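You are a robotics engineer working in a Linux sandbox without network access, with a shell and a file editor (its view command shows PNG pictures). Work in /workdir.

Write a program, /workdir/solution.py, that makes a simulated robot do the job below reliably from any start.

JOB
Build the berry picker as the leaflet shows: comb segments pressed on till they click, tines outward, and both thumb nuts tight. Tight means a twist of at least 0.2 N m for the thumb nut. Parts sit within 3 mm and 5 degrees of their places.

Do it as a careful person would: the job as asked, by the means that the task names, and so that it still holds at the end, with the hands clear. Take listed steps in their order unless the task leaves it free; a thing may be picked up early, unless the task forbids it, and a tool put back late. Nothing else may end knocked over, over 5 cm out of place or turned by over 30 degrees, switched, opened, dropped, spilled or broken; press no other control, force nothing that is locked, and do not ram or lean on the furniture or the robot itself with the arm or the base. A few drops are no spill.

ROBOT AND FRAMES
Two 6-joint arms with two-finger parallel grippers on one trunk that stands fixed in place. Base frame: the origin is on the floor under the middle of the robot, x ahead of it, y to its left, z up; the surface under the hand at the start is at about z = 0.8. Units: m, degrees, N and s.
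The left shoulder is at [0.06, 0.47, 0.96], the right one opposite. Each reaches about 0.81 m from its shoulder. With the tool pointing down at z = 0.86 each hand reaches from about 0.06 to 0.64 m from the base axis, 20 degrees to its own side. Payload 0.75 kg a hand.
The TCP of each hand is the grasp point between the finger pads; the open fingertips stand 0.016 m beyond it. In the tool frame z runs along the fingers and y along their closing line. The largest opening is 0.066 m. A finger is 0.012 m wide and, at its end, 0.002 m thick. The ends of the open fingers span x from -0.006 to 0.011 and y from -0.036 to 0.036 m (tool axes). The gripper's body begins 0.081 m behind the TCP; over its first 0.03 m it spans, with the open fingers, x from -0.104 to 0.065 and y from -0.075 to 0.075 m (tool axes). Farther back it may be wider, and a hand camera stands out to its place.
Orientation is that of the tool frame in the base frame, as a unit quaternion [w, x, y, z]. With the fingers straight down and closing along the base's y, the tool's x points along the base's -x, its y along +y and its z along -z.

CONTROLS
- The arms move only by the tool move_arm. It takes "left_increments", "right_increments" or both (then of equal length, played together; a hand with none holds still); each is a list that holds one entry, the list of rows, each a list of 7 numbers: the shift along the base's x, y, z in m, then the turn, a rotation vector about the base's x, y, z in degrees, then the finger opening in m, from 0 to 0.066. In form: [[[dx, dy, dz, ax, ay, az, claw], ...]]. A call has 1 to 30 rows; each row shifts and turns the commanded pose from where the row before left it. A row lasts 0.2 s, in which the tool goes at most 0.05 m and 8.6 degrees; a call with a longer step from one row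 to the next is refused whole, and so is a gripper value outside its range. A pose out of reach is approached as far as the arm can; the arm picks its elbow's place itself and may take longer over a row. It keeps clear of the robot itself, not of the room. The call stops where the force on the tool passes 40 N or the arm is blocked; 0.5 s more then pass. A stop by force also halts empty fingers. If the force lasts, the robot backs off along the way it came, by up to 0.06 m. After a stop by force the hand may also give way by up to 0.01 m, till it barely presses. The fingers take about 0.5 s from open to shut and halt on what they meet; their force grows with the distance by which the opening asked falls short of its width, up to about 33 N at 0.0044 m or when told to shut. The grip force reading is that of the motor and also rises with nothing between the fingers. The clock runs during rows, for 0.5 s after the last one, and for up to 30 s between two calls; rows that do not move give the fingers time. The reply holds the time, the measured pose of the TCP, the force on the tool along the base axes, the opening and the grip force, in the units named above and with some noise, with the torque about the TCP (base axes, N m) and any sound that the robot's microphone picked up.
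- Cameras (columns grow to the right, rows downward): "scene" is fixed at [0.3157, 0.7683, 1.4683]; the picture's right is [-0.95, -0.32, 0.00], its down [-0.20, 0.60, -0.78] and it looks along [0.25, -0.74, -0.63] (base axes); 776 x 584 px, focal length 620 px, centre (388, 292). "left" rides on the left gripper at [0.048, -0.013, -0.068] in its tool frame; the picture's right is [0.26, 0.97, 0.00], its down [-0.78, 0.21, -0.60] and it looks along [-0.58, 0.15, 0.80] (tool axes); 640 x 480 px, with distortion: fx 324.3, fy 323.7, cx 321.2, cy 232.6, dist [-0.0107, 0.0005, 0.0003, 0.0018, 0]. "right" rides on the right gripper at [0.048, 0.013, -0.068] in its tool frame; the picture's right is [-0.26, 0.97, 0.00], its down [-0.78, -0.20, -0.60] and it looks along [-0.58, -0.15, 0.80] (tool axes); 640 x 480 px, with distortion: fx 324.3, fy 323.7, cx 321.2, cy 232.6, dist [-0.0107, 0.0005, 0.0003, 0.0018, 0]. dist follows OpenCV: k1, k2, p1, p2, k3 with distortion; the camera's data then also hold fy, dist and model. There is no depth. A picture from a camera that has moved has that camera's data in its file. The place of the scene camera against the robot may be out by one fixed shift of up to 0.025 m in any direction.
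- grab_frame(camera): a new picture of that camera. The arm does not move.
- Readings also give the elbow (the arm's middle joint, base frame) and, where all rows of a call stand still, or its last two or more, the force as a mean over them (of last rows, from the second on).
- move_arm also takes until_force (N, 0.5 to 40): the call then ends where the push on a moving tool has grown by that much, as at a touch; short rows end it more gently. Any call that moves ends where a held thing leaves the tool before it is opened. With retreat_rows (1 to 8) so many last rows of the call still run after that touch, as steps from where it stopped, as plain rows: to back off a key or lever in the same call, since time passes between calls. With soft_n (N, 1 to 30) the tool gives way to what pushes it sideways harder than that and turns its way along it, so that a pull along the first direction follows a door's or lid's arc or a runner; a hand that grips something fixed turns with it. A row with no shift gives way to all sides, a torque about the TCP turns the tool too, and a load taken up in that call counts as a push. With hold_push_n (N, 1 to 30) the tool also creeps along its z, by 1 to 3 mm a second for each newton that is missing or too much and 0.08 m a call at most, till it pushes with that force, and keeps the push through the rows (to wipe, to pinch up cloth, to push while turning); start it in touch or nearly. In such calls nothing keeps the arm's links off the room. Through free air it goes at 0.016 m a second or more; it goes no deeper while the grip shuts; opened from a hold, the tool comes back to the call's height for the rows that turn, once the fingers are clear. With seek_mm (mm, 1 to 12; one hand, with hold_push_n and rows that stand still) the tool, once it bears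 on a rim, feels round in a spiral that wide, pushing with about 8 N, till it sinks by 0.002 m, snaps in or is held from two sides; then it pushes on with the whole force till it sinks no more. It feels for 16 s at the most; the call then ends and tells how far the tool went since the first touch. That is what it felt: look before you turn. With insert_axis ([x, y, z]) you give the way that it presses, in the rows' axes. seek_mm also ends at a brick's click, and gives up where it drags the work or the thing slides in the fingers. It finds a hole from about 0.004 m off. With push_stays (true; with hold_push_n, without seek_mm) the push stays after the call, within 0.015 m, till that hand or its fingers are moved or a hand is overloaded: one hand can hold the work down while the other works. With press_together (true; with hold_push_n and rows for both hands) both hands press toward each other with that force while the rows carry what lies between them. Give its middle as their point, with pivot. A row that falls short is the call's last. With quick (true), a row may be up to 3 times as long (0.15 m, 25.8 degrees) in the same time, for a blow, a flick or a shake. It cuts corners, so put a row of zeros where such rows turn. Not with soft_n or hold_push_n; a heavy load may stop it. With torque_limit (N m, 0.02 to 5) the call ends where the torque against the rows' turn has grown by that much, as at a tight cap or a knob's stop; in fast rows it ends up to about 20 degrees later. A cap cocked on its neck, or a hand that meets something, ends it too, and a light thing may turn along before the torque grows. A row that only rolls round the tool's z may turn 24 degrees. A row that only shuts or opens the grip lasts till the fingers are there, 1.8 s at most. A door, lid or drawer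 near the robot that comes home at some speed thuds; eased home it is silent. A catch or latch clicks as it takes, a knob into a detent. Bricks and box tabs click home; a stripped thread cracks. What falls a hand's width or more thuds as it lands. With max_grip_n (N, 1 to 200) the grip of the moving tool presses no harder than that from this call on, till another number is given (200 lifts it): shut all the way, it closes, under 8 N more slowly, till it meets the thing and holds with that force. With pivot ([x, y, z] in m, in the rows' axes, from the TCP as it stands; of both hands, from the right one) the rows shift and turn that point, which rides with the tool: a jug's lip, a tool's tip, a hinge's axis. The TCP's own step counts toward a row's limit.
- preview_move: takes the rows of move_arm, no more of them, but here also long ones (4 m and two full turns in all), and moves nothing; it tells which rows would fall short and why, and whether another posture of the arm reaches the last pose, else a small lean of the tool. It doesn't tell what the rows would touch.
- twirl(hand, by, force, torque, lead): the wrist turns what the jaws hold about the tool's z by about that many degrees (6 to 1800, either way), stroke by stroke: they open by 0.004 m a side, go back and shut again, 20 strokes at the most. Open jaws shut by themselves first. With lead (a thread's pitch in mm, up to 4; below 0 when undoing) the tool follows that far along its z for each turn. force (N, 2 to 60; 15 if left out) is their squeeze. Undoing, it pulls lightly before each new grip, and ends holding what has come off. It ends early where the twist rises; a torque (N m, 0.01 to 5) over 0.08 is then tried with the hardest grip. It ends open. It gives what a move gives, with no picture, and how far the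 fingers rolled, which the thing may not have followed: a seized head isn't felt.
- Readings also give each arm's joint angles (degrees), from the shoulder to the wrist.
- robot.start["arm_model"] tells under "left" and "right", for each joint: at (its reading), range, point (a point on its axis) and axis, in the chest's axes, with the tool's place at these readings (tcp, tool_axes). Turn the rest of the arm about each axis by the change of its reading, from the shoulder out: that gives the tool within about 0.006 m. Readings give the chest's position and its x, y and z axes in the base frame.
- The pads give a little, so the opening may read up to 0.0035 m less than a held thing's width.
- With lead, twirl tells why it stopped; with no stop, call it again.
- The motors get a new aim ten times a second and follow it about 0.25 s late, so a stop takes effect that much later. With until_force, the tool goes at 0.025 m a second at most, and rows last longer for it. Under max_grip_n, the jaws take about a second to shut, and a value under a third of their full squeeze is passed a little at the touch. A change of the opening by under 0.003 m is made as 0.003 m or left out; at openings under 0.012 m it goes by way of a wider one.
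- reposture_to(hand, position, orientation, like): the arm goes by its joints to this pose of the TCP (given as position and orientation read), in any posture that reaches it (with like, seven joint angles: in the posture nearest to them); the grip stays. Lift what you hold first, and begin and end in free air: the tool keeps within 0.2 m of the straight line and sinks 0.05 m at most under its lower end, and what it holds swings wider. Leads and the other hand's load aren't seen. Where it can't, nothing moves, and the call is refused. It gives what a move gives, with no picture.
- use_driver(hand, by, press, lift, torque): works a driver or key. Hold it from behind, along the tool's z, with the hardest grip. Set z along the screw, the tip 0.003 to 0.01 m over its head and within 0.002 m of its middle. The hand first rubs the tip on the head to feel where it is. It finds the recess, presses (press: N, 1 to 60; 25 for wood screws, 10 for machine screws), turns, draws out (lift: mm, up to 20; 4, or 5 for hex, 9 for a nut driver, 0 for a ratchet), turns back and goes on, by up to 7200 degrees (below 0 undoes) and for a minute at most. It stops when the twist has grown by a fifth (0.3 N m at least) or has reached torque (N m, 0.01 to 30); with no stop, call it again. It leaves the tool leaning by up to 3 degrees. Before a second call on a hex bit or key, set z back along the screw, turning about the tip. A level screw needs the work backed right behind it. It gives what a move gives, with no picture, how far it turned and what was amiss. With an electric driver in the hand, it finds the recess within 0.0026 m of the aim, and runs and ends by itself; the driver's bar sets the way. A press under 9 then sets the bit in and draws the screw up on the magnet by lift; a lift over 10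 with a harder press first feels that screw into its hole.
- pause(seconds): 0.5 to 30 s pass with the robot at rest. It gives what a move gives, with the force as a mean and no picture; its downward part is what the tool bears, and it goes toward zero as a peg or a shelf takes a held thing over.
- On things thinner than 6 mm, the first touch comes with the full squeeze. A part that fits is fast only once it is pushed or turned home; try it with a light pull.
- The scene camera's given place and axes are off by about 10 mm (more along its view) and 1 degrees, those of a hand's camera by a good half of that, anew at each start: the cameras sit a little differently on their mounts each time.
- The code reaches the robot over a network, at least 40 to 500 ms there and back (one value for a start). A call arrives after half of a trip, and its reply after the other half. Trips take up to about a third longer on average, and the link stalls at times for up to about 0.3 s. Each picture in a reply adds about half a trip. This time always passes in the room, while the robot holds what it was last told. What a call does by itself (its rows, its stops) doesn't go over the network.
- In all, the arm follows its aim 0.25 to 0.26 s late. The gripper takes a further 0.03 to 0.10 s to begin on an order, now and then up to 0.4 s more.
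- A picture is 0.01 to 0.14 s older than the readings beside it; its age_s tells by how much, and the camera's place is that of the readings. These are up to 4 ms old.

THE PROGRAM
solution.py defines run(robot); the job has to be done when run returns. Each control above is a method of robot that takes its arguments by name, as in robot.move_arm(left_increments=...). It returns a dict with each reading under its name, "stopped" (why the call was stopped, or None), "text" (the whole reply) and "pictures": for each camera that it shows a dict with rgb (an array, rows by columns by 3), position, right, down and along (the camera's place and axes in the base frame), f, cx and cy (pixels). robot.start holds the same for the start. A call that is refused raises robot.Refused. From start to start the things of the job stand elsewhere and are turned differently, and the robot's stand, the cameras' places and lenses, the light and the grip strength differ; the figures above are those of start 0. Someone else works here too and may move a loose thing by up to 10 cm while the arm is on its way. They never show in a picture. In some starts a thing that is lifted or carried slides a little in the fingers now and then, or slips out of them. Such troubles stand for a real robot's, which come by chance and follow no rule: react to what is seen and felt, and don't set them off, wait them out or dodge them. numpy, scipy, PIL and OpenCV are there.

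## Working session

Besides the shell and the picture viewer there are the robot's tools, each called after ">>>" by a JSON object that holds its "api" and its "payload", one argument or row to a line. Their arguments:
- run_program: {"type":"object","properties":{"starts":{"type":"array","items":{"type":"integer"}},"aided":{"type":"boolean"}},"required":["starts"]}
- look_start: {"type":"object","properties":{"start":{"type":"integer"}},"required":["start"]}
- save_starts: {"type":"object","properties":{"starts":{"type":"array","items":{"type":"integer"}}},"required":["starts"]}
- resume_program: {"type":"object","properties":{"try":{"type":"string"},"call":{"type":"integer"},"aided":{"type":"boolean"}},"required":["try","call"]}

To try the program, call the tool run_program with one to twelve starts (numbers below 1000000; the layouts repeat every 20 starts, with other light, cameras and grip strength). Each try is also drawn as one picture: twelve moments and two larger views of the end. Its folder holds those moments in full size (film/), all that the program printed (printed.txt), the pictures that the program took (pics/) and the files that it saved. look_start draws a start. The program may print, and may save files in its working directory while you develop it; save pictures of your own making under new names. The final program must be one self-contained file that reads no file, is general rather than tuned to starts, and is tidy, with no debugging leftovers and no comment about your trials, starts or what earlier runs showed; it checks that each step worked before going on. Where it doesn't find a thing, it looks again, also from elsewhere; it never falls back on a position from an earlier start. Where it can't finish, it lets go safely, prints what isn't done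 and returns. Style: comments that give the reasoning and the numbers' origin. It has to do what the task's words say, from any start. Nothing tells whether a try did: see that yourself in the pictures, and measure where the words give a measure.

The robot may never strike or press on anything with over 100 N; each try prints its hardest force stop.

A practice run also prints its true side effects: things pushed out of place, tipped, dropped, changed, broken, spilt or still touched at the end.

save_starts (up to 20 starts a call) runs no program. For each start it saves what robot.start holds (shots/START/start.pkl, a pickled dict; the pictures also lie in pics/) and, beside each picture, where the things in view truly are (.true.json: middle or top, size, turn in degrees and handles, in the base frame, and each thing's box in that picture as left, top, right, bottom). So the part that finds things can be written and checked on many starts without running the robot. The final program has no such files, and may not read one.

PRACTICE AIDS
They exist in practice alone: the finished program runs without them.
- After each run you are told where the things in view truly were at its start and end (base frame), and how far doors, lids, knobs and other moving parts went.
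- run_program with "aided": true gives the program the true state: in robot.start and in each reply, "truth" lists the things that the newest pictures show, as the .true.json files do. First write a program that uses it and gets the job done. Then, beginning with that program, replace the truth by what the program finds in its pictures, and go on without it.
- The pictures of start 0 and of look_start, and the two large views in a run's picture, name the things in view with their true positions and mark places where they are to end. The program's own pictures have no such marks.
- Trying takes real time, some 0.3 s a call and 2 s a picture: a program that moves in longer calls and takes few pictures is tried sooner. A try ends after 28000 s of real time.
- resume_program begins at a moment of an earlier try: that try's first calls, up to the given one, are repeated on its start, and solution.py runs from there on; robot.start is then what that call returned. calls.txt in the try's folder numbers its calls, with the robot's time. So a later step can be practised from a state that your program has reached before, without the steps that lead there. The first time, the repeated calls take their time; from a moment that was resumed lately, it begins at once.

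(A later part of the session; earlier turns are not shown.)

```bash
cd /workdir && cat src/i_job.py
```

```text
# ---------------------------------------------------------------------------
# The job: the leaflet's steps, each tried till it has worked.
# ---------------------------------------------------------------------------
# Where the floor suits both arms best (base frame), and from how far off that makes no odds.
HANDY, NEAR_ENOUGH = np.array([0.385, -0.035, 0.8]), 0.055
ATTEMPTS = 9
STOPOVER_COST = 2.5


class Builder(Handler):
    rack_drawn = False

    def handy_place(self):
        """Where the floor is to be slid, if it lies at the edge of the arms' reach."""
        way = apply(self.arms[0].footing(), HANDY) * (1, 1, 0)
        return pose(unit(way) * np.clip(np.linalg.norm(way) - NEAR_ENOUGH, 0, 0.1))

    def spaces(self):
        """The room that the picker takes up: where it is, and on the way that it has yet to slide."""
        way = glide(self.floor.T, self.handy_place(), 40 * MM, np.pi) if self.free_seats('bar') else []
        return [Part('space', T) for T in (self.floor.T, *way)]

    def intruders(self):
        return [p for p in self.loose() if room(p.shape, p.T, self.spaces()) < 4 * MM]

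    def blockers(self, kind, seat):
        way = [self.floor.T @ seat, *way_in(kind, self.floor.T @ seat)]
        return [p for p in self.loose() if min(room(SHAPES[kind], T, [p]) for T in way) < 4 * MM]

    def station(self, part):
        return Station(part.kind, part.T, self.besides(part))

    def shift(self, part, carry):
        self.pick(part, carry)
        self.put_down(carry.arm, carry.end)

    def tidy(self, kind, seat):
        """Rights what has fallen over, and moves away what lies where the picker needs room.
        Parts of the kind that comes next may stay there, unless they block each other's way."""
        for _ in range(12):
            blocking = self.blockers(kind, seat)
            may_stay = [p for p in self.loose(kind) if p not in blocking or [p] == blocking]
            plans = itertools.chain(
                ((p, plan_righting(self.arms, self.station(p), self.board.T, self.spaces()))
                 for p in self.loose() if quarters_from_upright(p.kind, p.T)),
                ((p, plan_stopover(self.arms, self.station(p), None, self.board.T, self.spaces())[1])
                 for p in blocking + self.intruders() if p not in may_stay))
            plan = next((plan for plan in plans if plan[1]), None)
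            if plan is None:
                return
            say('TIDY')
            self.shift(*plan)

    def plan_step(self, kind, seat):
        """The handiest part for a seat, its next carry, and whether that ends at the seat."""
        parts = [p for p in self.loose(kind) if not quarters_from_upright(kind, p.T)]
        best, plan = np.inf, None
        for group in (self.blockers(kind, seat), self.intruders(), parts):
            for part in [p for p in parts if p in group]:
                start = self.station(part)
                end = Station(kind, self.floor.T @ seat, start.parts, way_in(kind, self.floor.T @ seat))
                carry = plan_carry(self.arms, start, end, best)
                if carry:
                    best, plan = carry.cost, (part, carry, True)
                if best > STOPOVER_COST and not (kind == 'gate' and carry):     # the gate hardly stands by itself
                    cost, carry = plan_stopover(self.arms, start, end, self.board.T, self.spaces(), best - STOPOVER_COST)
                    if carry:
                        best, plan = cost + STOPOVER_COST, (part, carry, False)
            if plan:
                break
        return plan

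    def draw_rack_nearer(self):
        """The back may stand out of reach; then its rack is drawn in by the gate, which stands in
        front of it. Just once and by 35 mm, as nothing may end 5 cm out of place."""
        gates = [p for p in self.loose('gate') if room(p.shape, p.T, [q for q in self.parts if q.kind == 'rack']) < 0]
        carry = gates and not self.rack_drawn and plan_carry(self.arms, self.station(gates[0]), self.station(gates[0]))
        if not carry:
            return False
        arm = carry.arm
        self.take_hold(gates[0], carry)
        self.rack_drawn, arm.load, at = True, None, gates[0].T[:3, 3]
        moved = self.drag(arm, unit((apply(arm.footing(), arm.shoulder) - at) * (1, 1, 0)) * 35 * MM)
        for part in self.parts:
            if part.kind in ('rack', 'back', 'gate') and np.linalg.norm(part.T[:3, 3] - at) < 0.08:
                part.T = moved @ part.T
        self.let_go(arm)
        return True

    def seat_load(self, arm):
        """Builds the held part in. While the hand has the floor by it, that is slid nearer."""
        self.build_in(arm)
        way = self.handy_place()[:3, 3] - self.floor.T[:3, 3]
        slide = self.free_seats('bar') and np.linalg.norm(way) > 20 * MM and not self.intruders()
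        part, arm.load = arm.load, None
        part.seat = shifted(arm.carry.seat, Z * NUT_TRAVEL * (part.kind == 'nut'))
        part.T = self.floor.T @ part.seat
        if slide:
            self.move_floor(self.drag(arm, way) @ self.floor.T)
        self.let_go(arm)
        self.inspect(arm, part)

    def fill_seat(self, kind, seat):
        """Builds in the handiest part of a kind, by way of a free spot if need be."""
        for _ in range(5):
            for arm in self.arms:
                if arm.load:
                    return self.seat_load(arm)
            if not self.loose(kind):
                self.survey()
            self.tidy(kind, seat)
            plan = self.plan_step(kind, seat)
            if plan is None:
                if kind == 'back' and self.loose(kind) and self.draw_rack_nearer():
                    continue
                raise Trouble('no %s can be brought to its place' % kind)
            part, carry, direct = plan
            if not direct:
                self.shift(part, carry)
                continue
            carry.seat = inv(self.floor.T) @ carry.end
            if kind == 'lid':
                # The plate will hide the picker from the hand's camera, so the empty hand looks first.
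                carry.arm.grip = OPEN
                self.go(carry.arm, carry.arm.joints_for(way_in(kind, carry.end)[0] @ carry.grasp.T))
                self.sight_floor(carry.arm, carry.arm.photo())
            self.pick(part, carry)
        raise Trouble('the %s gets no nearer to its place' % kind)

    def withdraw(self, keep_gate=False):
        """Takes the hands straight up from the work, and empties them."""
        for arm in self.arms:
            if not arm.load and arm.grip < 0.01:
                self.squeeze(arm, arm.gap + 12 * MM)
            self.lift(arm, min(0.04, 0.15 - arm.tool[2, 3]))
            if arm.load and not (keep_gate and arm.load.kind == 'gate' and arm.carry.seat is not None):
                self.set_aside(arm)

    def recover(self, attempt):
        """Clears up after a mishap and finds what is lost; every third time it takes stock anew.
        The gate stays in the hand as long as there is hope, for it would hardly stand."""
        self.withdraw(keep_gate=attempt < 6)
        for part in [p for p in self.parts if p.lost]:
            self.find_again(part)
        if attempt % 3 == 0:
            self.parts = [p for p in self.parts if p not in self.loose()]
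            self.survey()

    def persist(self, done, step, *arguments):
        """Tries a step till it is done, each time in other postures if there are any."""
        for arm in self.arms:
            arm.shunned = []
        for attempt in range(ATTEMPTS):
            try:
                if attempt:
                    self.recover(attempt)
                if not done():
                    step(*arguments)
                return
            except Trouble as trouble:
                print('Trying again:', trouble)
                for arm in self.arms:
                    arm.shunned.append(arm.q)
                on_trouble(self)
        raise Trouble('a step has gone wrong %d times' % ATTEMPTS)

    def build(self):
        for kind in SEATS:
            for seat in self.free_seats(kind):
                count = len(self.built())
                self.persist(lambda: len(self.built()) > count, self.fill_seat, kind, seat)
                report(self); checkpoint(self, kind)
                for nut in self.built():
                    if nut.kind == 'nut' and not nut.twist:
                        self.persist(lambda: nut.twist, self.tighten, nut)
                        report(self); checkpoint(self, 'tight')

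    def hands_clear(self):
        self.withdraw()
        for arm in self.arms:
            self.travel(arm, arm.park)
```

```bash
cd /workdir && cat src/h_act.py
```

```text
# ---------------------------------------------------------------------------
# Handling: picking, putting down, building in and tightening.
# ---------------------------------------------------------------------------
RAMP, HOVER = 17 * MM, 5 * MM       # above an entry: where the slide down begins, and its last halt
# A nut slides onto its rod till it is 6 mm above the plate; the thread is M6.
NUT_TRAVEL, NUT_PITCH = 6 * MM, 1 * MM
NUT_LIFT = 1.5 * MM                 # keeps the leaning fingertips off the plate
NUT_PUSH = 3                        # N, so that the thread catches and the floor stays put
# N m: a twist that stands out from the joints' friction, the 0.2 asked for with a margin for
# that friction, and about the most that the pads pass on before they slip.
SEATING_TWIST, TIGHT_TWIST, FULL_TWIST = 0.14, 0.26, 0.32


class Handler(Bench):
    def squeeze(self, arm, opening):
        arm.grip = min(round(opening, 3), OPEN)
        arm.send([arm.aim] * 2)

    def has_hold(self, arm, grasp):
        """The pads give, so the opening reads up to 3.5 mm less than the part's width."""
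        return -4 * MM < arm.gap - grasp.width < 2 * MM

    def take_hold(self, part, carry):
        """Looks at a part from two heights, comes down on it and shuts the fingers."""
        arm, grasp = carry.arm, carry.grasp
        tool = carry.start @ grasp.T
        in_part = inv(part.T) @ tool
        arm.grip = OPEN
        self.go(arm, raised(arm, arm.joints_for(tool), tool[2, 3] + 55 * MM))
        self.sight_loose(arm, arm.photo(), part, 4.0)
        arm.grip = grasp.opening
        arm.line(arm.ramp(part.T @ in_part, TIP)(20 * MM), shift=10 * MM, rest=2)
        tool = self.sight_loose(arm, arm.photo(), part, 1.5) @ in_part
        ramp = arm.ramp(tool, TIP)
        arm.poise(ramp, 20 * MM)
        arm.step_down(ramp, 8 * MM)
        say('   hover', between(ramp(8 * MM), arm.tool) / SC)
        arm.adapt(ramp(8 * MM))
        arm.step_down(ramp, 0)
        say('   at part', between(ramp(0), arm.tool) / SC)
        if arm.tool[2, 3] - tool[2, 3] > 4 * MM:
            raise Missing(part, 'is not met by the fingers as it should be')
        self.squeeze(arm, 0.0)
        say('   gap', arm.gap, grasp.width)
        if not self.has_hold(arm, grasp):
            self.squeeze(arm, max(grasp.opening, arm.gap + 8 * MM))
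            raise Missing(part, 'is not between the fingers')
        # The pads have drawn the part into their middle and turned it square to them.
        pads = pose(apply(inv(grasp.T), grasp.point))
        slid = between(pads, inv(arm.tool) @ tool @ pads) * (1, 0, 1, 0, 1, 0)
        arm.load, arm.carry = part, carry
        arm.hold = arm.taken = nudge(pads, slid) @ inv(grasp.T @ pads)

    def lift(self, arm, rise):
        """Straight up; a held part that is on the picker comes clear of all its pegs."""
        if arm.load and room(arm.load.shape, arm.tool @ arm.hold, [self.floor, *self.built()]) < 10 * MM:
            clear = (SEATS[arm.load.kind][0][2] + WAYS_IN[arm.load.kind][0][1]) * MM
            rise = max(rise, clear - apply(arm.tool @ arm.hold, arm.load.shape.hull)[:, 2].min())
        if rise > 0:
            arm.line(shifted(arm.tool, Z * rise), shift=6 * MM, rest=2)

    def pick(self, part, carry):
        say('carry', part.kind, carry.arm.name, round(carry.cost, 1), 'lean', carry.grasp.lean, carry.start[:3, 3], carry.end[:3, 3])
        self.take_hold(part, carry)
        self.lift(carry.arm, STOPOVER_RISE)
        self.sight_load(carry.arm, carry.arm.photo())

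    def let_go(self, arm):
        self.squeeze(arm, arm.gap + 11 * MM)
        arm.line(shifted(arm.tool, Z * 40 * MM), shift=8 * MM)

    def drag(self, arm, way):
        """Slides what the fingers grip over the board, bearing on it lightly.
        Returns the shift and turn that the hand has made."""
        before = arm.tool
        arm.line(shifted(before, way - Z * 3 * MM), shift=6 * MM, rest=2)
        arm.relax()
        say('   DRAG', way / MM, (arm.tool[:3, 3] - before[:3, 3]) / MM)
        return flat(*arm.tool[:2, 3], 0, yaw_of(arm.tool @ inv(before))) @ flat(*-before[:2, 3], 0)

    def check_reach(self, arm, tool):
        """A part that has turned in the fingers may call for a pose that the plan did not foresee."""
        q = arm.joints_for(tool)
        too_near = arm_room(arm, q, round(arm.gap, 3), self.besides()) < -3 * MM
        if too_near or q[2] < ELBOW_LEAST - 6 * DEG or q[4] > 126 * DEG:
            raise Trouble('the %s sits too crooked in the fingers' % arm.load.kind)

    def put_down(self, arm, T, anyhow=False):
        """Sets the held part down at T. With anyhow it lets go also where the part is borne too
        early, and leaves it to be examined."""
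        part = arm.load
        self.check_reach(arm, T @ inv(arm.hold))
        self.go(arm, arm.joints_for(shifted(T @ inv(arm.hold), Z * STOPOVER_RISE)))
        self.sight_load(arm, arm.photo())
        tool = T @ inv(arm.hold)
        self.check_reach(arm, tool)
        ramp = arm.ramp(tool, TIP)
        arm.poise(ramp, RAMP)
        arm.ease_down(ramp, RAMP, -3 * MM)
        say('   put down', between(tool, arm.tool) / SC)
        if arm.tool[2, 3] - tool[2, 3] > 6 * MM and not anyhow:
            raise Trouble('the %s meets something before it is down' % part.kind)
        arm.relax()
        reached = arm.tool @ arm.hold
        part.T = pose(np.r_[reached[:2, 3], T[2, 3]], rot(Z * yaw_of(reached @ inv(T))) @ T[:3, :3])
        part.lost, arm.load = anyhow, None
        self.let_go(arm)

    def set_aside(self, arm):
        """Puts the held part on whatever free spot suits the way it sits in the fingers."""
        for rest in rests_of(arm.load.kind):
            spots, prices = free_spots(rest, self.board.T, self.besides() + self.spaces())
            spots = (spots[:, None] @ twins(arm.load.kind)[:None if rest.quarters else 1]).reshape(-1, 4, 4)
            tools = spots @ inv(arm.hold)
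            costs = (strain(arm, tools, 85 * DEG) + 5 * np.repeat(prices, len(spots) // max(len(prices), 1))
                     + 3 * np.linalg.norm(tools[:, :3, 3] - arm.tool[:3, 3], axis=1) + self.chance.random(len(spots)))
            for i in np.argsort(costs)[:min(np.isfinite(costs).sum(), 500)]:
                if arm_room(arm, arm.joints_for(tools[i]), round(arm.gap + 12 * MM, 3), self.besides()) > 0:
                    return self.put_down(arm, spots[i], anyhow=True)
        raise Trouble('there is no place to put the %s down' % arm.load.kind)

    def gauge(self, arm, seat):
        """Looks at the held part and the floor in one picture, so that the arm's errors drop out.
        Returns the tool's pose that brings the part to its seat."""
        picture = arm.photo()
        if not self.sight_load(arm, picture):
            raise Trouble('the %s is not to be seen in the fingers' % arm.load.kind)
        tool = self.sight_floor(arm, picture) @ seat @ inv(arm.hold)
        self.check_reach(arm, tool)
        return tool

    def thread(self, arm, seat, seated, entry, points, first):
        """Brings the held part's holes over their pegs, and a few mm down onto them.
        seated is the tool's pose for the seat; its latest figure is returned."""
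        kind = arm.load.kind
        # Combs stand 1 mm apart, so each comes down aslant from its free side.
        neighbours = [p.seat[:2, 3] for p in self.built() if p.kind == kind == 'comb']
        drift = self.floor.T[:2, :2] @ unit(seat[:2, 3] - np.mean(neighbours, 0)) / 4 if neighbours else (0, 0)

        def ramp():
            middle = apply(arm.hold, points.mean(0))
            return arm.ramp(shifted(seated, Z * entry + offset), middle, drift, 0.03 * DEG if first else 0)

        def miss(height):
            return apply(arm.tool @ arm.hold, points) - apply(ramp()(height) @ arm.hold, points)

        for attempt in range(8):
            # After two misses the aim spirals outward; the pegs' tips guide a hole from 1.5 mm off.
            offset = rot(Z * 2.4 * attempt) @ X * 0.6 * MM * np.sqrt(max(attempt - 1, 0))
            for loop in range(4):
                arm.poise(ramp(), RAMP)
                arm.step_down(ramp(), HOVER)
                arm.adapt(ramp()(HOVER))
                say('   hover', miss(HOVER).mean(0) / MM, rotvec(arm.tool @ inv(ramp()(HOVER))) / DEG)
                seated = self.gauge(arm, seat)
                off = miss(HOVER)
                say('   miss', (off / MM).round(1).tolist())
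                if np.linalg.norm(off[:, :2], axis=1).max() < 1.3 * MM and off[:, 2].min() > -2.5 * MM:
                    break
            arm.step_down(ramp(), 0)
            arm.ease_down(ramp(), 0, -6 * MM)
            for force in (6, 9) if kind == 'comb' else (3,):     # a comb's holes are a close fit
                if miss(0)[:, 2].mean() > -3.8 * MM:
                    arm.push(force, apply(arm.hold, points.mean(0)))
            say('   ENTRY', kind, attempt, 'loops', loop + 1, 'sunk', (-miss(0) / MM).round(1).tolist(), arm.reply[arm.name + '_wrist_force'], brief(arm.reply))
            if arm.clicked:
                return seated
            if miss(0)[:, 2].mean() < -3.8 * MM:
                # The hand also sinks when the part turns in the fingers, which only a picture tells.
                seated = self.gauge(arm, seat)
                say('   CHECK', (-miss(0) / MM).round(1).tolist())
                if miss(0)[:, 2].max() < -1.8 * MM:
                    return seated
        raise Trouble('the %s does not go on' % kind)

    def build_in(self, arm):
        """Brings the held part to its seat and presses it home."""
        kind, seat = arm.load.kind, arm.carry.seat
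        place = pose(seat[:3, 3])
        twin, arm.clicked = inv(place) @ seat, False
        self.check_reach(arm, self.floor.T @ seat @ inv(arm.hold))
        self.go(arm, arm.joints_for(way_in(kind, self.floor.T @ place)[0] @ twin @ inv(arm.hold)))
        seated = self.gauge(arm, seat)
        if len(WAYS_IN[kind]) > 1:
            way = np.array(way_in(kind, seated @ arm.hold @ inv(twin))) @ twin @ inv(arm.hold)
            arm.anchor(arm.aim_for(arm.joints_for(way[0]), np.zeros(6)))
            for T in way:
                arm.line(T, shift=6 * MM, turn=4 * DEG, rest=2)
                say('   way in', between(T, arm.tool) / SC, arm.reply[arm.name + '_wrist_force'])
        for i, (entry, points) in enumerate(ENTRIES[kind]):
            seated = self.thread(arm, seat, seated, entry * MM, np.array(points) * MM, i == 0)
        above = arm.tool[2, 3] - seated[2, 3]
        if kind not in ('comb', 'nut'):
            arm.ease_down(arm.ramp(shifted(seated, Z * above), TIP), 0, -above - 4 * MM)
        say('   seat', (arm.tool[:3, 3] - seated[:3, 3]) / MM, arm.reply[arm.name + '_wrist_force'], brief(arm.reply))
        # A push fit takes up to 25 N; the other parts only have to be down.
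        for force in range(12, 33, 4) if kind == 'comb' else (5,):
            if not arm.clicked:
                arm.push(force, apply(arm.hold, arm.carry.grasp.point))
                say('   push', force, (arm.tool[:3, 3] - seated[:3, 3]) / MM, arm.reply[arm.name + '_wrist_force'], brief(arm.reply))
        arm.relax()
        if not (kind == 'comb' and arm.clicked):
            off = between(self.gauge(arm, seat) @ arm.hold, arm.tool @ arm.hold)
            say('   SEATED', kind, off / SC, arm.clicked)
            if off[2] > dict(comb=0.7 * MM, nut=NUT_TRAVEL + 3 * MM).get(kind, 3 * MM):
                raise Trouble('the %s does not go home' % kind)

    def inspect(self, arm, part):
        """Checks that a part which the hand has let go of sits within 3 mm and 5 degrees of its seat."""
        picture = arm.photo()
        guess = arm.expect(picture.q, self.sight_floor(arm, picture) @ part.seat)
        if part.kind == 'comb' and arm.clicked:
            return
        others = self.in_the_way(arm, picture, part.shape, guess, [part])
        home, off = (fit(picture, part.shape, guess, doubt, others)
                     for doubt in (spread(0.7, 0.7), spread((1.5, 1.5, 5), 3)))
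        way = between(guess, off.T)
        say('   INSPECT', part.kind, '%.2f %.2f n%d' % (home.score, off.score, home.count), between(guess, home.T) / SC, way / SC)
        far = np.linalg.norm(apply(off.T - guess, part.shape.middle)) > 3 * MM or np.linalg.norm(way[3:]) > 5 * DEG
        if max(home.score, off.score) < FAIR_FIT or (far and off.score > home.score + 0.2):
            part.seat, part.T = None, nudge(part.T, way)
            raise Missing(part, 'does not sit in its place')

    def tighten(self, nut):
        """Runs a nut down its rod in long strokes, then pulls it tight in a short one."""
        seat = pose(np.r_[nut.seat[:2, 3], SEATS['nut'][0][2] * MM])
        plan = plan_strokes(self.arms, self.floor.T @ shifted(seat, Z * NUT_LIFT), self.besides(nut))
        if plan is None:
            raise Trouble('no hand can turn the nut')
        arm, grasp, first, last = plan
        say('strokes', arm.name, grasp.lean, first / DEG, last / DEG)
        point, floor, began = apply(inv(grasp.T), grasp.point), self.floor.T, self.floor.T
        short = (first + last) / 2 + np.linspace(17.5, -17.5, 8) * DEG
        angle = short[0]

        def path(end, rise=0.0):
            """Joint angles for a swing from the present angle. The hand follows the nut only half
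            of its way down, so that it ends well clear of the plate."""
            nonlocal angle
            height = NUT_LIFT + (nut.seat[2, 3] - seat[2, 3]) / 2 + rise
            angles, angle = np.linspace(angle, end, int(abs(end - angle) / (7.5 * DEG)) + 2)[1:], end
            return arm.joints_for(np.array([floor @ seat @ flat(0, 0, height, a) @ grasp.T for a in angles]))

        def turn_to(end, push):
            """Returns the twist about the rod. It is taken from the moment about the tool's own
            axis, as the last joint has the least friction."""
            qs = path(end)
            if not arm.send([aim + arm.lead_for(q, push, point) for q, aim in zip(qs, arm.aims_along(qs))]):
                raise Trouble('the hand was stopped at the nut')
            axis = arm.chain(arm.q)[:3, 2]
            say('      turn %.0f tool %.2f up %.2f' % (end / DEG, arm.reply[arm.name + '_moment'] @ axis / axis[2], arm.reply[arm.name + '_moment'][2]), arm.gap, arm.reply[arm.name + '_wrist_force'], between(arm.tool_at(qs[-1]), arm.tool) / SC)
            return arm.reply[arm.name + '_moment'] @ axis / axis[2]

        def stroke(angles, enough):
            """Grips, turns through the angles till the twist is enough, and lets go. Returns the twist."""
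            nonlocal floor
            arm.follow(path(angles[0], 1 * MM), rest=0)
            arm.anchor(arm.aims_along(path(angle))[0])
            floor = self.sight_floor(arm, arm.photo())
            nut_report(self, arm)
            if abs(between(began, floor)[5]) > 8 * DEG:
                raise Missing(self.floor, 'has turned with the nut')
            arm.grip = 0.0
            arm.follow(path(angle), rest=0)
            if not self.has_hold(arm, grasp):
                raise Trouble('the fingers missed the nut')
            peak = 0.0
            for end in angles[1:]:
                nut.turns += (angle - end) / (2 * np.pi)
                peak = max(peak, turn_to(end, NUT_PUSH) - idle)
                if peak > enough:
                    break
            say('   STROKE total %.2f peak %.2f' % (nut.turns, peak), arm.reply[arm.name + '_gripper_force'], brief(arm.reply))
            nut.seat = shifted(seat, Z * max(NUT_TRAVEL - nut.turns * NUT_PITCH, 0))
            arm.relax()
            self.squeeze(arm, NUT_OPENING)
            return peak

        arm.grip = NUT_OPENING
        self.go(arm, path(angle, 35 * MM)[0])
        floor = self.sight_floor(arm, arm.photo())
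        arm.line(arm.tool_at(path(angle, 4 * MM)[0]), shift=8 * MM, rest=0)
        arm.anchor(arm.aims_along(path(angle))[0])
        idle = np.mean([turn_to(end, 0) for end in short[1:7]][1:])     # what the open hand reads
        twist, pulls = 0.0, 0
        while nut.turns < 9 and pulls < 5:
            if twist > SEATING_TWIST:
                twist = stroke(short, FULL_TWIST)
                pulls += twist > SEATING_TWIST
                if twist > TIGHT_TWIST:
                    nut.twist = twist
                    nut_report(self, arm)
                    return self.lift(arm, 40 * MM)
            else:
                # For the last two turns the twist is read every 20 degrees.
                pieces = 1 if nut.turns < 4 else round((first - last) / (20 * DEG))
                twist = stroke(np.linspace(first, last, pieces + 1), SEATING_TWIST)
        raise Trouble('the nut does not get tight')
```

```bash
cd /workdir && cat src/g_bench.py
```

```text
# ---------------------------------------------------------------------------
# What is where: keeping track of the parts in the hands' pictures.
# ---------------------------------------------------------------------------
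# Shares of edge points met. A part in its place gives 0.45 to 0.8, in deep shade down to 0.3;
# a wrong place gives 0.2, seldom more.
GOOD_FIT, FAIR_FIT = 0.45, 0.28
SEARCH_FIT = 0.37       # the best of many wrong places scores higher than a single one
STOCK = dict({kind: len(seats) for kind, seats in SEATS.items()}, board=1)
# Where each hand looks straight down, on its own side of the floor: together they see all of the board twice.
SURVEY = np.array([(0.1, 0.18, 0), (-0.1, 0.12, 0), (-0.08, 0.32, 0), (0.08, 0.3, 0)])
EVERYWHERE = (0, 0), (0.3, 0.52)    # middle and half size of the board, with a margin


class Bench:
    def __init__(self, robot):
        self.robot = robot
        self.arms = [Arm(robot, 'left'), Arm(robot, 'right')]
        self.floor, self.board = Part('floor', np.eye(4)), None
        self.parts = [self.floor]
        self.floor_seen = self.floor.T
        self.chance = np.random.default_rng(0)
        for arm in self.arms:   # till the floor is found, the work frame is where both hands reach well
            arm.base = pose((-0.45, 0, -0.81))

    def besides(self, *parts):
        return [p for p in self.parts if p not in parts and all(p is not arm.load for arm in self.arms)]

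    def built(self):
        return [p for p in self.parts if p.seat is not None]

    def loose(self, *kinds):
        return [p for p in self.besides() if p.kind in (kinds or SEATS) and p.seat is None]

    def free_seats(self, kind):
        return [pose(np.array(seat) * MM) for seat in SEATS[kind][sum(p.kind == kind for p in self.built()):]]

    def lacking(self, kind):
        return STOCK[kind] - sum(p.kind == kind for p in self.parts)

    def assembly(self):
        """The floor with all that is built on it, as one shape."""
        shape = Shape()
        shape.add(self.floor.shape, np.eye(4))
        for part in self.built():
            shape.add(part.shape, part.seat)
        return shape.done()

    def move_floor(self, T):
        self.floor.T = flat(*T[:2, 3], 0, yaw_of(T))
        for part in self.built():
            part.T = self.floor.T @ part.seat

    def in_the_way(self, arm, picture, shape, T, leave_out):
        """The things that may hide some of a shape at T (camera's axes), as fit wants them."""
        back = inv(arm.tool_at(picture.q) @ arm.lens())
        things = [(p.shape, back @ p.T) for p in self.besides(*leave_out) if p.kind not in ('board', 'surroundings')]
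        if arm.load and arm.load not in leave_out:
            things.append((arm.load.shape, inv(arm.lens()) @ arm.hold))
        middle = apply(T, shape.middle)

        def may_hide(other, U):
            at = apply(U, other.middle)
            share = np.clip(at @ middle / (middle @ middle), 0, 1)
            return np.linalg.norm(at - share * middle) < other.span + share * shape.span
        return [thing for thing in things if may_hide(*thing)]

    def sight(self, arm, picture, shape, T, doubt, leave_out):
        """Fits a shape that is expected at T. Adds to the fit its pose in the work frame: as this
        arm sees it from here (seen), and with the camera's share of the difference taken off (true)."""
        guess, both = arm.expect(picture.q, T), doubt + arm.doubt_of(picture.q, T)
        found = fit(picture, shape, guess, both, self.in_the_way(arm, picture, shape, guess, leave_out))
        step = between(guess, found.T)
        found.seen, found.true = nudge(T, step), nudge(T, doubt @ np.linalg.solve(both, step))
        return found

    def sight_floor(self, arm, picture):
        """Follows the floor, which lies loose, with what is built on it. Returns its pose as this
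        arm sees it from here; if it is all but hidden, as it was last seen."""
        shape, built, fits = self.assembly(), self.built(), []
        for shift in (1.5, 6):
            doubt = spread((shift, shift, 0.01), (0.01, 0.01, shift / 2))
            fits.append(self.sight(arm, picture, shape, self.floor.T, doubt, [self.floor, *built]))
            note('floor', fits[-1], between(self.floor.T, fits[-1].seen))
            if fits[-1].score > GOOD_FIT:
                break
        found = fits[-1] if fits[-1].score > fits[0].score + 0.08 else fits[0]
        if found.score > FAIR_FIT and found.firm >= 40:
            self.floor_seen = found.seen
            self.move_floor(found.true)
        elif found.firm >= 100:
            raise Missing(self.floor)
        return self.floor_seen

    def sight_loose(self, arm, picture, part, doubt):
        """Follows a part that lies about, give or take doubt in mm and degrees.
        Returns its pose as this arm sees it."""
        found = self.sight(arm, picture, part.shape, part.T, lying_doubt(part.T, doubt, doubt), [part])
        note(part.kind, found, between(part.T, found.seen))
        if found.score < FAIR_FIT:
            raise Missing(part)
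        part.T = found.true
        return found.seen

    def sight_load(self, arm, picture):
        """Checks how the part sits between the fingers; tells whether it has been seen there.

        One camera tells little along its line of sight, so the hold found at the picking stands
        until the part has plainly slid down the pads or turned on them."""
        pads = pose(TIP - Z * 6 * MM)
        roll = dict(gate=3.0, lid=1.5).get(arm.load.kind, 0.3)      # these two are held by round bars

        def fit_at(hold, shift, turn):
            A = adjoint(inv(hold) @ pads)
            doubt = A @ spread((shift, 0.15, shift), (roll, turn, 0.3)) @ A.T
            return fit(picture, arm.load.shape, inv(arm.lens()) @ hold, doubt, tries=2)

        kept, down = fit_at(arm.taken, 0.3, 0.4), -arm.tool[2, :3] * (1, 0, 1)
        others = [fit_at(shifted(arm.taken, down * way * MM), 1.2, 1.0) for way in range(-6, 22, 3)]
        others += [fit_at(pads @ pose(turn=rot(Y * angle * DEG)) @ inv(pads) @ arm.taken, 1.0, 2.5)
                   for angle in range(-35, 36, 5) if angle]
        for other in others:
            other.score *= min(other.count / max(kept.count, 1), 1)
        slid = max(others, key=lambda other: other.score)
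        note('held ' + arm.load.kind, kept, between(inv(arm.lens()) @ arm.taken, kept.T))
        if slid.score > max(kept.score + 0.15, 0.42):
            note('     SLID', slid, between(inv(arm.lens()) @ arm.taken, slid.T))
            arm.hold = arm.taken = arm.lens() @ slid.T
        elif kept.score > FAIR_FIT:
            arm.hold = arm.lens() @ kept.T
        return max(kept.score, slid.score) > FAIR_FIT

    def go(self, arm, q):
        """Takes an arm to joint angles q round all that is known to stand about."""
        for other in self.arms:
            if other is not arm and np.abs(other.q - other.park).max() > 5 * DEG:
                self.travel(other, other.park)
        self.travel(arm, q)

    def travel(self, arm, q):
        arm.bias = np.zeros(6)
        way = plan_way(arm, q, self.besides())
        if way is None:
            raise Trouble('no free way for the %s arm' % arm.name)
        if not arm.follow(way, rest=2):
            raise Trouble('the %s arm was stopped on its way' % arm.name)

    def look(self, arm, target, offset, up=0.35):
        """A picture of a point from an offset to it, or from as near there as the arm reaches."""
        inward = unit((apply(arm.footing(), arm.shoulder) - target) * (1, 1, 0))
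        for shift in (*np.arange(0, 0.21, 0.02), -0.05, -0.1):
            q = viewpoint(arm, target, target + offset + inward * shift, self.besides(), up)
            if q is not None:
                self.go(arm, q)
                return arm.photo()
        return None

    def look_aslant(self, arm, distance, heading, elevation, target=Z * 0.02):
        """heading counts in degrees from the arm's shoulder toward the robot's middle."""
        inward = unit((apply(arm.footing(), arm.shoulder) - target) * (1, 1, 0))
        level = rot(Z * -arm.sign * heading * DEG) @ inward
        return self.look(arm, target, distance * (level * np.cos(elevation * DEG) + Z * np.sin(elevation * DEG)))

    def learn_fingers(self, arm, picture):
        """The fingers in a picture tell where the camera sits on the hand."""
        picture.free[:] = True
        guess, doubt = arm.expect(None, np.eye(4)), arm.doubt_of(None, np.eye(4))
        found = fit(picture, make_blades(picture.gap), guess, doubt)
        found = fit(picture, make_blades(picture.gap), found.T, doubt / 10 + ARM_NOISE)
        note('blades', found, between(guess, found.T))
        if found.score > 0.4:
            arm.learn(None, np.eye(4), found)
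        arm.mask_fingers(picture)
        picture.camera = arm.tool_at(picture.q) @ arm.lens()

    def learn_floor(self, arm, picture):
        found = fit(picture, self.floor.shape, arm.expect(picture.q, self.floor.T), arm.doubt_of(picture.q, self.floor.T))
        note('learn floor', found, between(arm.expect(picture.q, self.floor.T), found.T))
        if found.score < GOOD_FIT or found.count < 150:
            return False
        arm.learn(picture.q, self.floor.T, found)
        return True

    def find_floor(self, arm, picture):
        """Searches a picture for the floor, and ties the arm's work frame to it."""
        self.learn_fingers(arm, picture)
        fits = []
        for _, T in Overhead([picture], (0, 0), (0.35, 0.5)).search(self.floor.shape, 0, 4):
            for quarter in range(4):     # its outline is all but square; the pegs tell its front
                guess = inv(picture.camera) @ T @ flat(0, 0, 0, quarter * np.pi / 2)
                sight = unit(inv(guess)[:3, 3])
                doubt = spread(3, 3)
                doubt[:3, :3] += np.outer(sight, sight) * (15 * MM) ** 2
                found = fit(picture, self.floor.shape, guess, doubt)
                fits.append(fit(picture, self.floor.shape, found.T, doubt / 4))
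        found = max(fits, key=lambda f: f.score * min(f.count, 300))
        say('   floor search', np.array([f.score for f in fits]), found.count)
        if found.score < GOOD_FIT or found.count < 150:
            return False
        T = picture.camera @ found.T
        arm.base = inv(flat(*T[:3, 3], yaw_of(T))) @ arm.base
        arm.learn(picture.q, np.eye(4), found)
        return True

    def calibrate(self, arm):
        """Learns an arm's errors from views of the floor all round. Returns the pictures."""
        unlearnt = arm.base, arm.errors, arm.doubt
        for heading, aside in ((20, 0), (-30, 0), (50, 0), (0, 0.2), (0, -0.2), (10, 0)):
            (arm.base, arm.errors, arm.doubt), arm.sightings = unlearnt, []
            pictures, agreed = [self.look_aslant(arm, 0.32, heading, 58, Y * aside)], 0
            if not pictures[0] or not self.find_floor(arm, pictures[0]):
                continue
            for i, view in enumerate(((-10, 38), (-60, 42), (40, 38), (85, 45))):
                arm.grip = OPEN if i % 2 else 0.04
                picture = self.look_aslant(arm, 0.25, *view)
                if picture:
                    self.learn_fingers(arm, picture)
                    agreed += self.learn_floor(arm, picture)
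                    pictures.append(picture)
                if i == 1 and not agreed:
                    break
            if agreed >= 2:
                return pictures
        raise Trouble('the floor of the picker is nowhere to be seen')

    def arm_for(self, target):
        """The nearer of the empty hands, opened so that it sees as much as it can."""
        arm = min((arm for arm in self.arms if not arm.load),
                  key=lambda arm: np.linalg.norm(apply(arm.footing(), arm.shoulder) - target))
        arm.grip = OPEN
        return arm

    def look_down(self, target, arm=None):
        """A picture from above. No two are taken from quite the same place, so that a second
        look has other shadows and glare."""
        offset = Z * 0.34 + self.chance.uniform(-0.02, 0.02, 3)
        return self.look(arm or self.arm_for(target), target * (1, 1, 0), offset, up=0.1)

    def confirm(self, pictures, shape, T, leave_out=(), doubt=3.0):
        """Fits a guess in the three pictures that show it best. Returns its score and its pose."""
        def worth(picture):
            guess = inv(picture.camera) @ T
            others = self.in_the_way(picture.arm, picture, shape, guess, leave_out)
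            return len(visible_edges(picture, shape, guess, others)[0]) * picture.camera[2, 3] / (guess[:3, 3] ** 2).sum()
        worths = np.array([worth(picture) for picture in pictures])
        views = [pictures[i] for i in np.argsort(-worths)[:3] if worths[i] > 0.4 * worths.max()]
        scores = []
        for picture, shift in [(p, doubt) for p in views[:1]] + [(p, 0.7) for p in views[::-1]]:
            turn = shift * MM / max(shape.span, 0.06) / DEG
            found = self.sight(picture.arm, picture, shape, T, lying_doubt(T, shift, turn), leave_out)
            scores.append(found.score)
            T = found.true if found.score > FAIR_FIT else T
        return np.mean(scores[1:] or [0]), T

    def claim_edges(self, picture):
        """Marks the known parts' edges, so that a search does not take them for another part's."""
        for part in [self.floor, *self.built(), *self.loose()]:
            T = inv(picture.camera) @ part.T
            others = self.in_the_way(picture.arm, picture, part.shape, T, [part])
            for pixel, normal in zip(*visible_edges(picture, part.shape, T, others)[2:4]):
                ends = np.rint(pixel + np.outer((-3, 3), normal[::-1] * (1, -1))).astype(int).tolist()
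                cv2.line(picture.claimed, *ends, 1, 3)

    def is_free(self, shape, T):
        return not any(overlap(shape, T, p.shape, p.T) for p in self.besides() if p.kind not in ('board', 'rack'))

    def guesses(self, overhead, kind, rest, height):
        """Where a thing may lie in a given way at about a given height, the likeliest first."""
        for likely, T in overhead.search(rest.shape, height, 40, 1 if rest.quarters else SYMMETRY[kind]):
            T[2, 3] = 0
            if kind == 'board' or not self.board:
                poses = [T]
            elif kind in SLOTS and not rest.quarters and overhead.greenness(T @ SLOTS[kind]) < 0.3:
                poses = [shifted(T, -Z * SLOTS[kind][2, 3])]
            else:
                poses = [T, resting(rest.shape, T, [self.board]), resting(rest.shape, T, self.besides())]
            for i, U in enumerate(poses):
                is_new = not any(np.allclose(U, other, atol=1 * MM) for other in poses[:i])
                if is_new and abs(U[2, 3] - height) < 10 * MM and self.is_free(rest.shape, U):
                    yield likely, U

    def finds_of(self, overhead, kind, fallen):
        """Places where a kind of thing seems to be, as (merit, kind, pose). It stands in a rack, on
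        the board or on the table; if it may have fallen, it lies any way up, also on other things."""
        heights = [4] if kind in SLOTS else [0] if kind == 'board' else [0, -12]
        if fallen and kind != 'board':
            heights = [0, -12, 12] + [80] * (kind == 'nut')
        finds = []
        for rest, height in itertools.product(rests_of(kind)[:None if fallen else 1], heights):
            for likely, guess in itertools.islice(self.guesses(overhead, kind, rest, height * MM), self.lacking(kind) + 4):
                score, T = self.confirm(overhead.pictures, SHAPES[kind], guess @ rest.T)
                if FAIR_FIT < score < GOOD_FIT:
                    again = self.confirm(overhead.pictures, SHAPES[kind], T, doubt=6.0)
                    score, T = again if again[0] > score + 0.05 else (score, T)
                if score > SEARCH_FIT:
                    oddness = 0.04 * bool(rest.quarters) + 0.08 * (guess[2, 3] > 7 * MM)
                    finds.append((score + likely / 2 - oddness, kind, T))
                    say('         cand', kind, '%.2f %.2f' % (score, likely), (T[:3, 3] / MM).round(), round(tilt_of(T) / DEG))
        return finds

    def discover(self, pictures, middle, half, fallen=True, hints=()):
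        """Searches pictures for the things that are not accounted for; hints are (kind, pose) of
        places to try as well. A side and a back look much alike, so all kinds compete for each place."""
        overhead = Overhead(pictures, middle, half)
        for picture in pictures:
            self.claim_edges(picture)
        for kinds in (['board'], SEATS):
            finds = [(*find, False) for kind in filter(self.lacking, kinds) for find in self.finds_of(overhead, kind, fallen)]
            for kind, guess in (hint for hint in hints if hint[0] in kinds):
                score, T = self.confirm(pictures, SHAPES[kind], guess, doubt=1.0)
                finds += [(score + 0.25, kind, T, True)] * bool(score > GOOD_FIT)
            for merit, kind, T, hinted in sorted(finds, key=lambda find: -find[0]):
                if self.lacking(kind) and (hinted or self.is_free(SHAPES[kind], T)):
                    say('found', kind, '%.2f' % merit, (T[:3, 3] / MM).round(), round(yaw_of(T) / DEG), round(tilt_of(T) / DEG))
                    self.take_in(Part(kind, T))
                else: say('      no', kind, '%.2f' % merit, (T[:3, 3] / MM).round(), round(yaw_of(T) / DEG), round(tilt_of(T) / DEG))

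    def take_in(self, part):
        self.parts.append(part)
        if part.kind == 'board':
            self.board, part.T = part, flat(*part.T[:2, 3], 0, wrap(2 * yaw_of(part.T)) / 2)
            self.parts.append(Part('surroundings', part.T))
        elif part.kind in SLOTS and 3 * MM < part.T[2, 3] < 7.5 * MM and tilt_of(part.T) < 10 * DEG:
            rack = Part('rack', part.T @ SLOTS[part.kind])
            self.parts = [p for p in self.parts
                          if p.kind != 'rack' or np.linalg.norm(p.T[:3, 3] - rack.T[:3, 3]) > 0.03] + [rack]

    def get_ready(self):
        """Finds the floor, learns both arms' errors by it, and takes stock."""
        pictures = []
        for arm in self.arms:
            arm.anchor(arm.park)
        for arm in self.arms:
            arm.base = self.arms[0].footing()
            pictures += self.calibrate(arm)
            arm.grip = OPEN
            for target in SURVEY * (1, -arm.sign, 1):
                picture = self.look_down(target, arm)
                if picture:
                    self.learn_floor(arm, picture)
                    pictures.append(picture)
        for picture in pictures:
            picture.camera = picture.arm.tool_at(picture.q) @ picture.arm.lens()
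        self.discover(pictures, *EVERYWHERE, fallen=False)
        for _ in range(2):
            if any(map(self.lacking, STOCK)):
                self.survey()
        if not self.board:
            raise Trouble('the board is nowhere to be seen')

    def search(self, pictures, middle, half, hints=()):
        """Like discover, but each find has to stand up to two looks from nearby and aslant,
        which also tell best which way up it lies."""
        known, examined = list(self.parts), []
        for rounds_left in (2, 1, 0):
            self.parts = list(known)
            self.discover(pictures, middle, half, hints=hints)
            places = [apply(p.T, p.shape.middle) for p in self.loose() if p not in known]
            places = [at for at in places if all(np.linalg.norm(at - other) > 0.04 for other in examined)]
            if not (places and rounds_left):
                return
            examined += places
            pictures = pictures + list(filter(None, [self.look_aslant(self.arm_for(at), 0.19, heading, 52, at)
                                                     for at in places for heading in (-50, 50)]))

    def look_over(self, targets):
        pictures = list(filter(None, map(self.look_down, targets)))
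        if not pictures:
            raise Trouble('no hand can look there')
        return pictures

    def look_around(self, T):
        return self.look_over([T[:3, 3] + rot(Z * angle * DEG) @ X * 0.05 for angle in (60, 180, 300)])

    def survey(self):
        """Looks all over the board, checks the loose parts' places, and searches for what lacks."""
        pictures = self.look_over([target * (1, side, 1) + self.chance.uniform(-0.04, 0.04, 3)
                                   for side in (1, -1) for target in SURVEY])
        for part in self.loose():
            score, part.T = self.confirm(pictures, part.shape, part.T, [part])
            if score < FAIR_FIT:
                self.parts.remove(part)
        self.search(pictures, *EVERYWHERE)

    def find_floor_again(self):
        pictures, shape = self.look_around(self.floor.T), self.assembly()
        guesses = [T for _, T in Overhead(pictures, self.floor.T[:2, 3], (0.26, 0.26)).search(shape, 0, 6)]
        score, T = max((self.confirm(pictures, shape, T, [self.floor, *self.built()]) for T in [self.floor.T, *guesses]),
                       key=lambda find: find[0])
        say('floor again', score, between(self.floor.T, T) / SC)
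        if score < FAIR_FIT:
            raise Missing(self.floor)
        self.move_floor(T)
        self.floor.lost, self.floor_seen = False, self.floor.T

    def find_again(self, part):
        """Searches for a part round the place where it was, and then everywhere. It may also be
        there still, or have dropped into its seat."""
        if part is self.floor:
            return self.find_floor_again()
        self.parts.remove(part)
        hints = [(part.kind, T) for T in [part.T] + [self.floor.T @ seat for seat in self.free_seats(part.kind)[:1]]]
        self.search(self.look_around(part.T), part.T[:2, 3], (0.22, 0.22), hints)
        if self.lacking(part.kind):
            self.survey()
```

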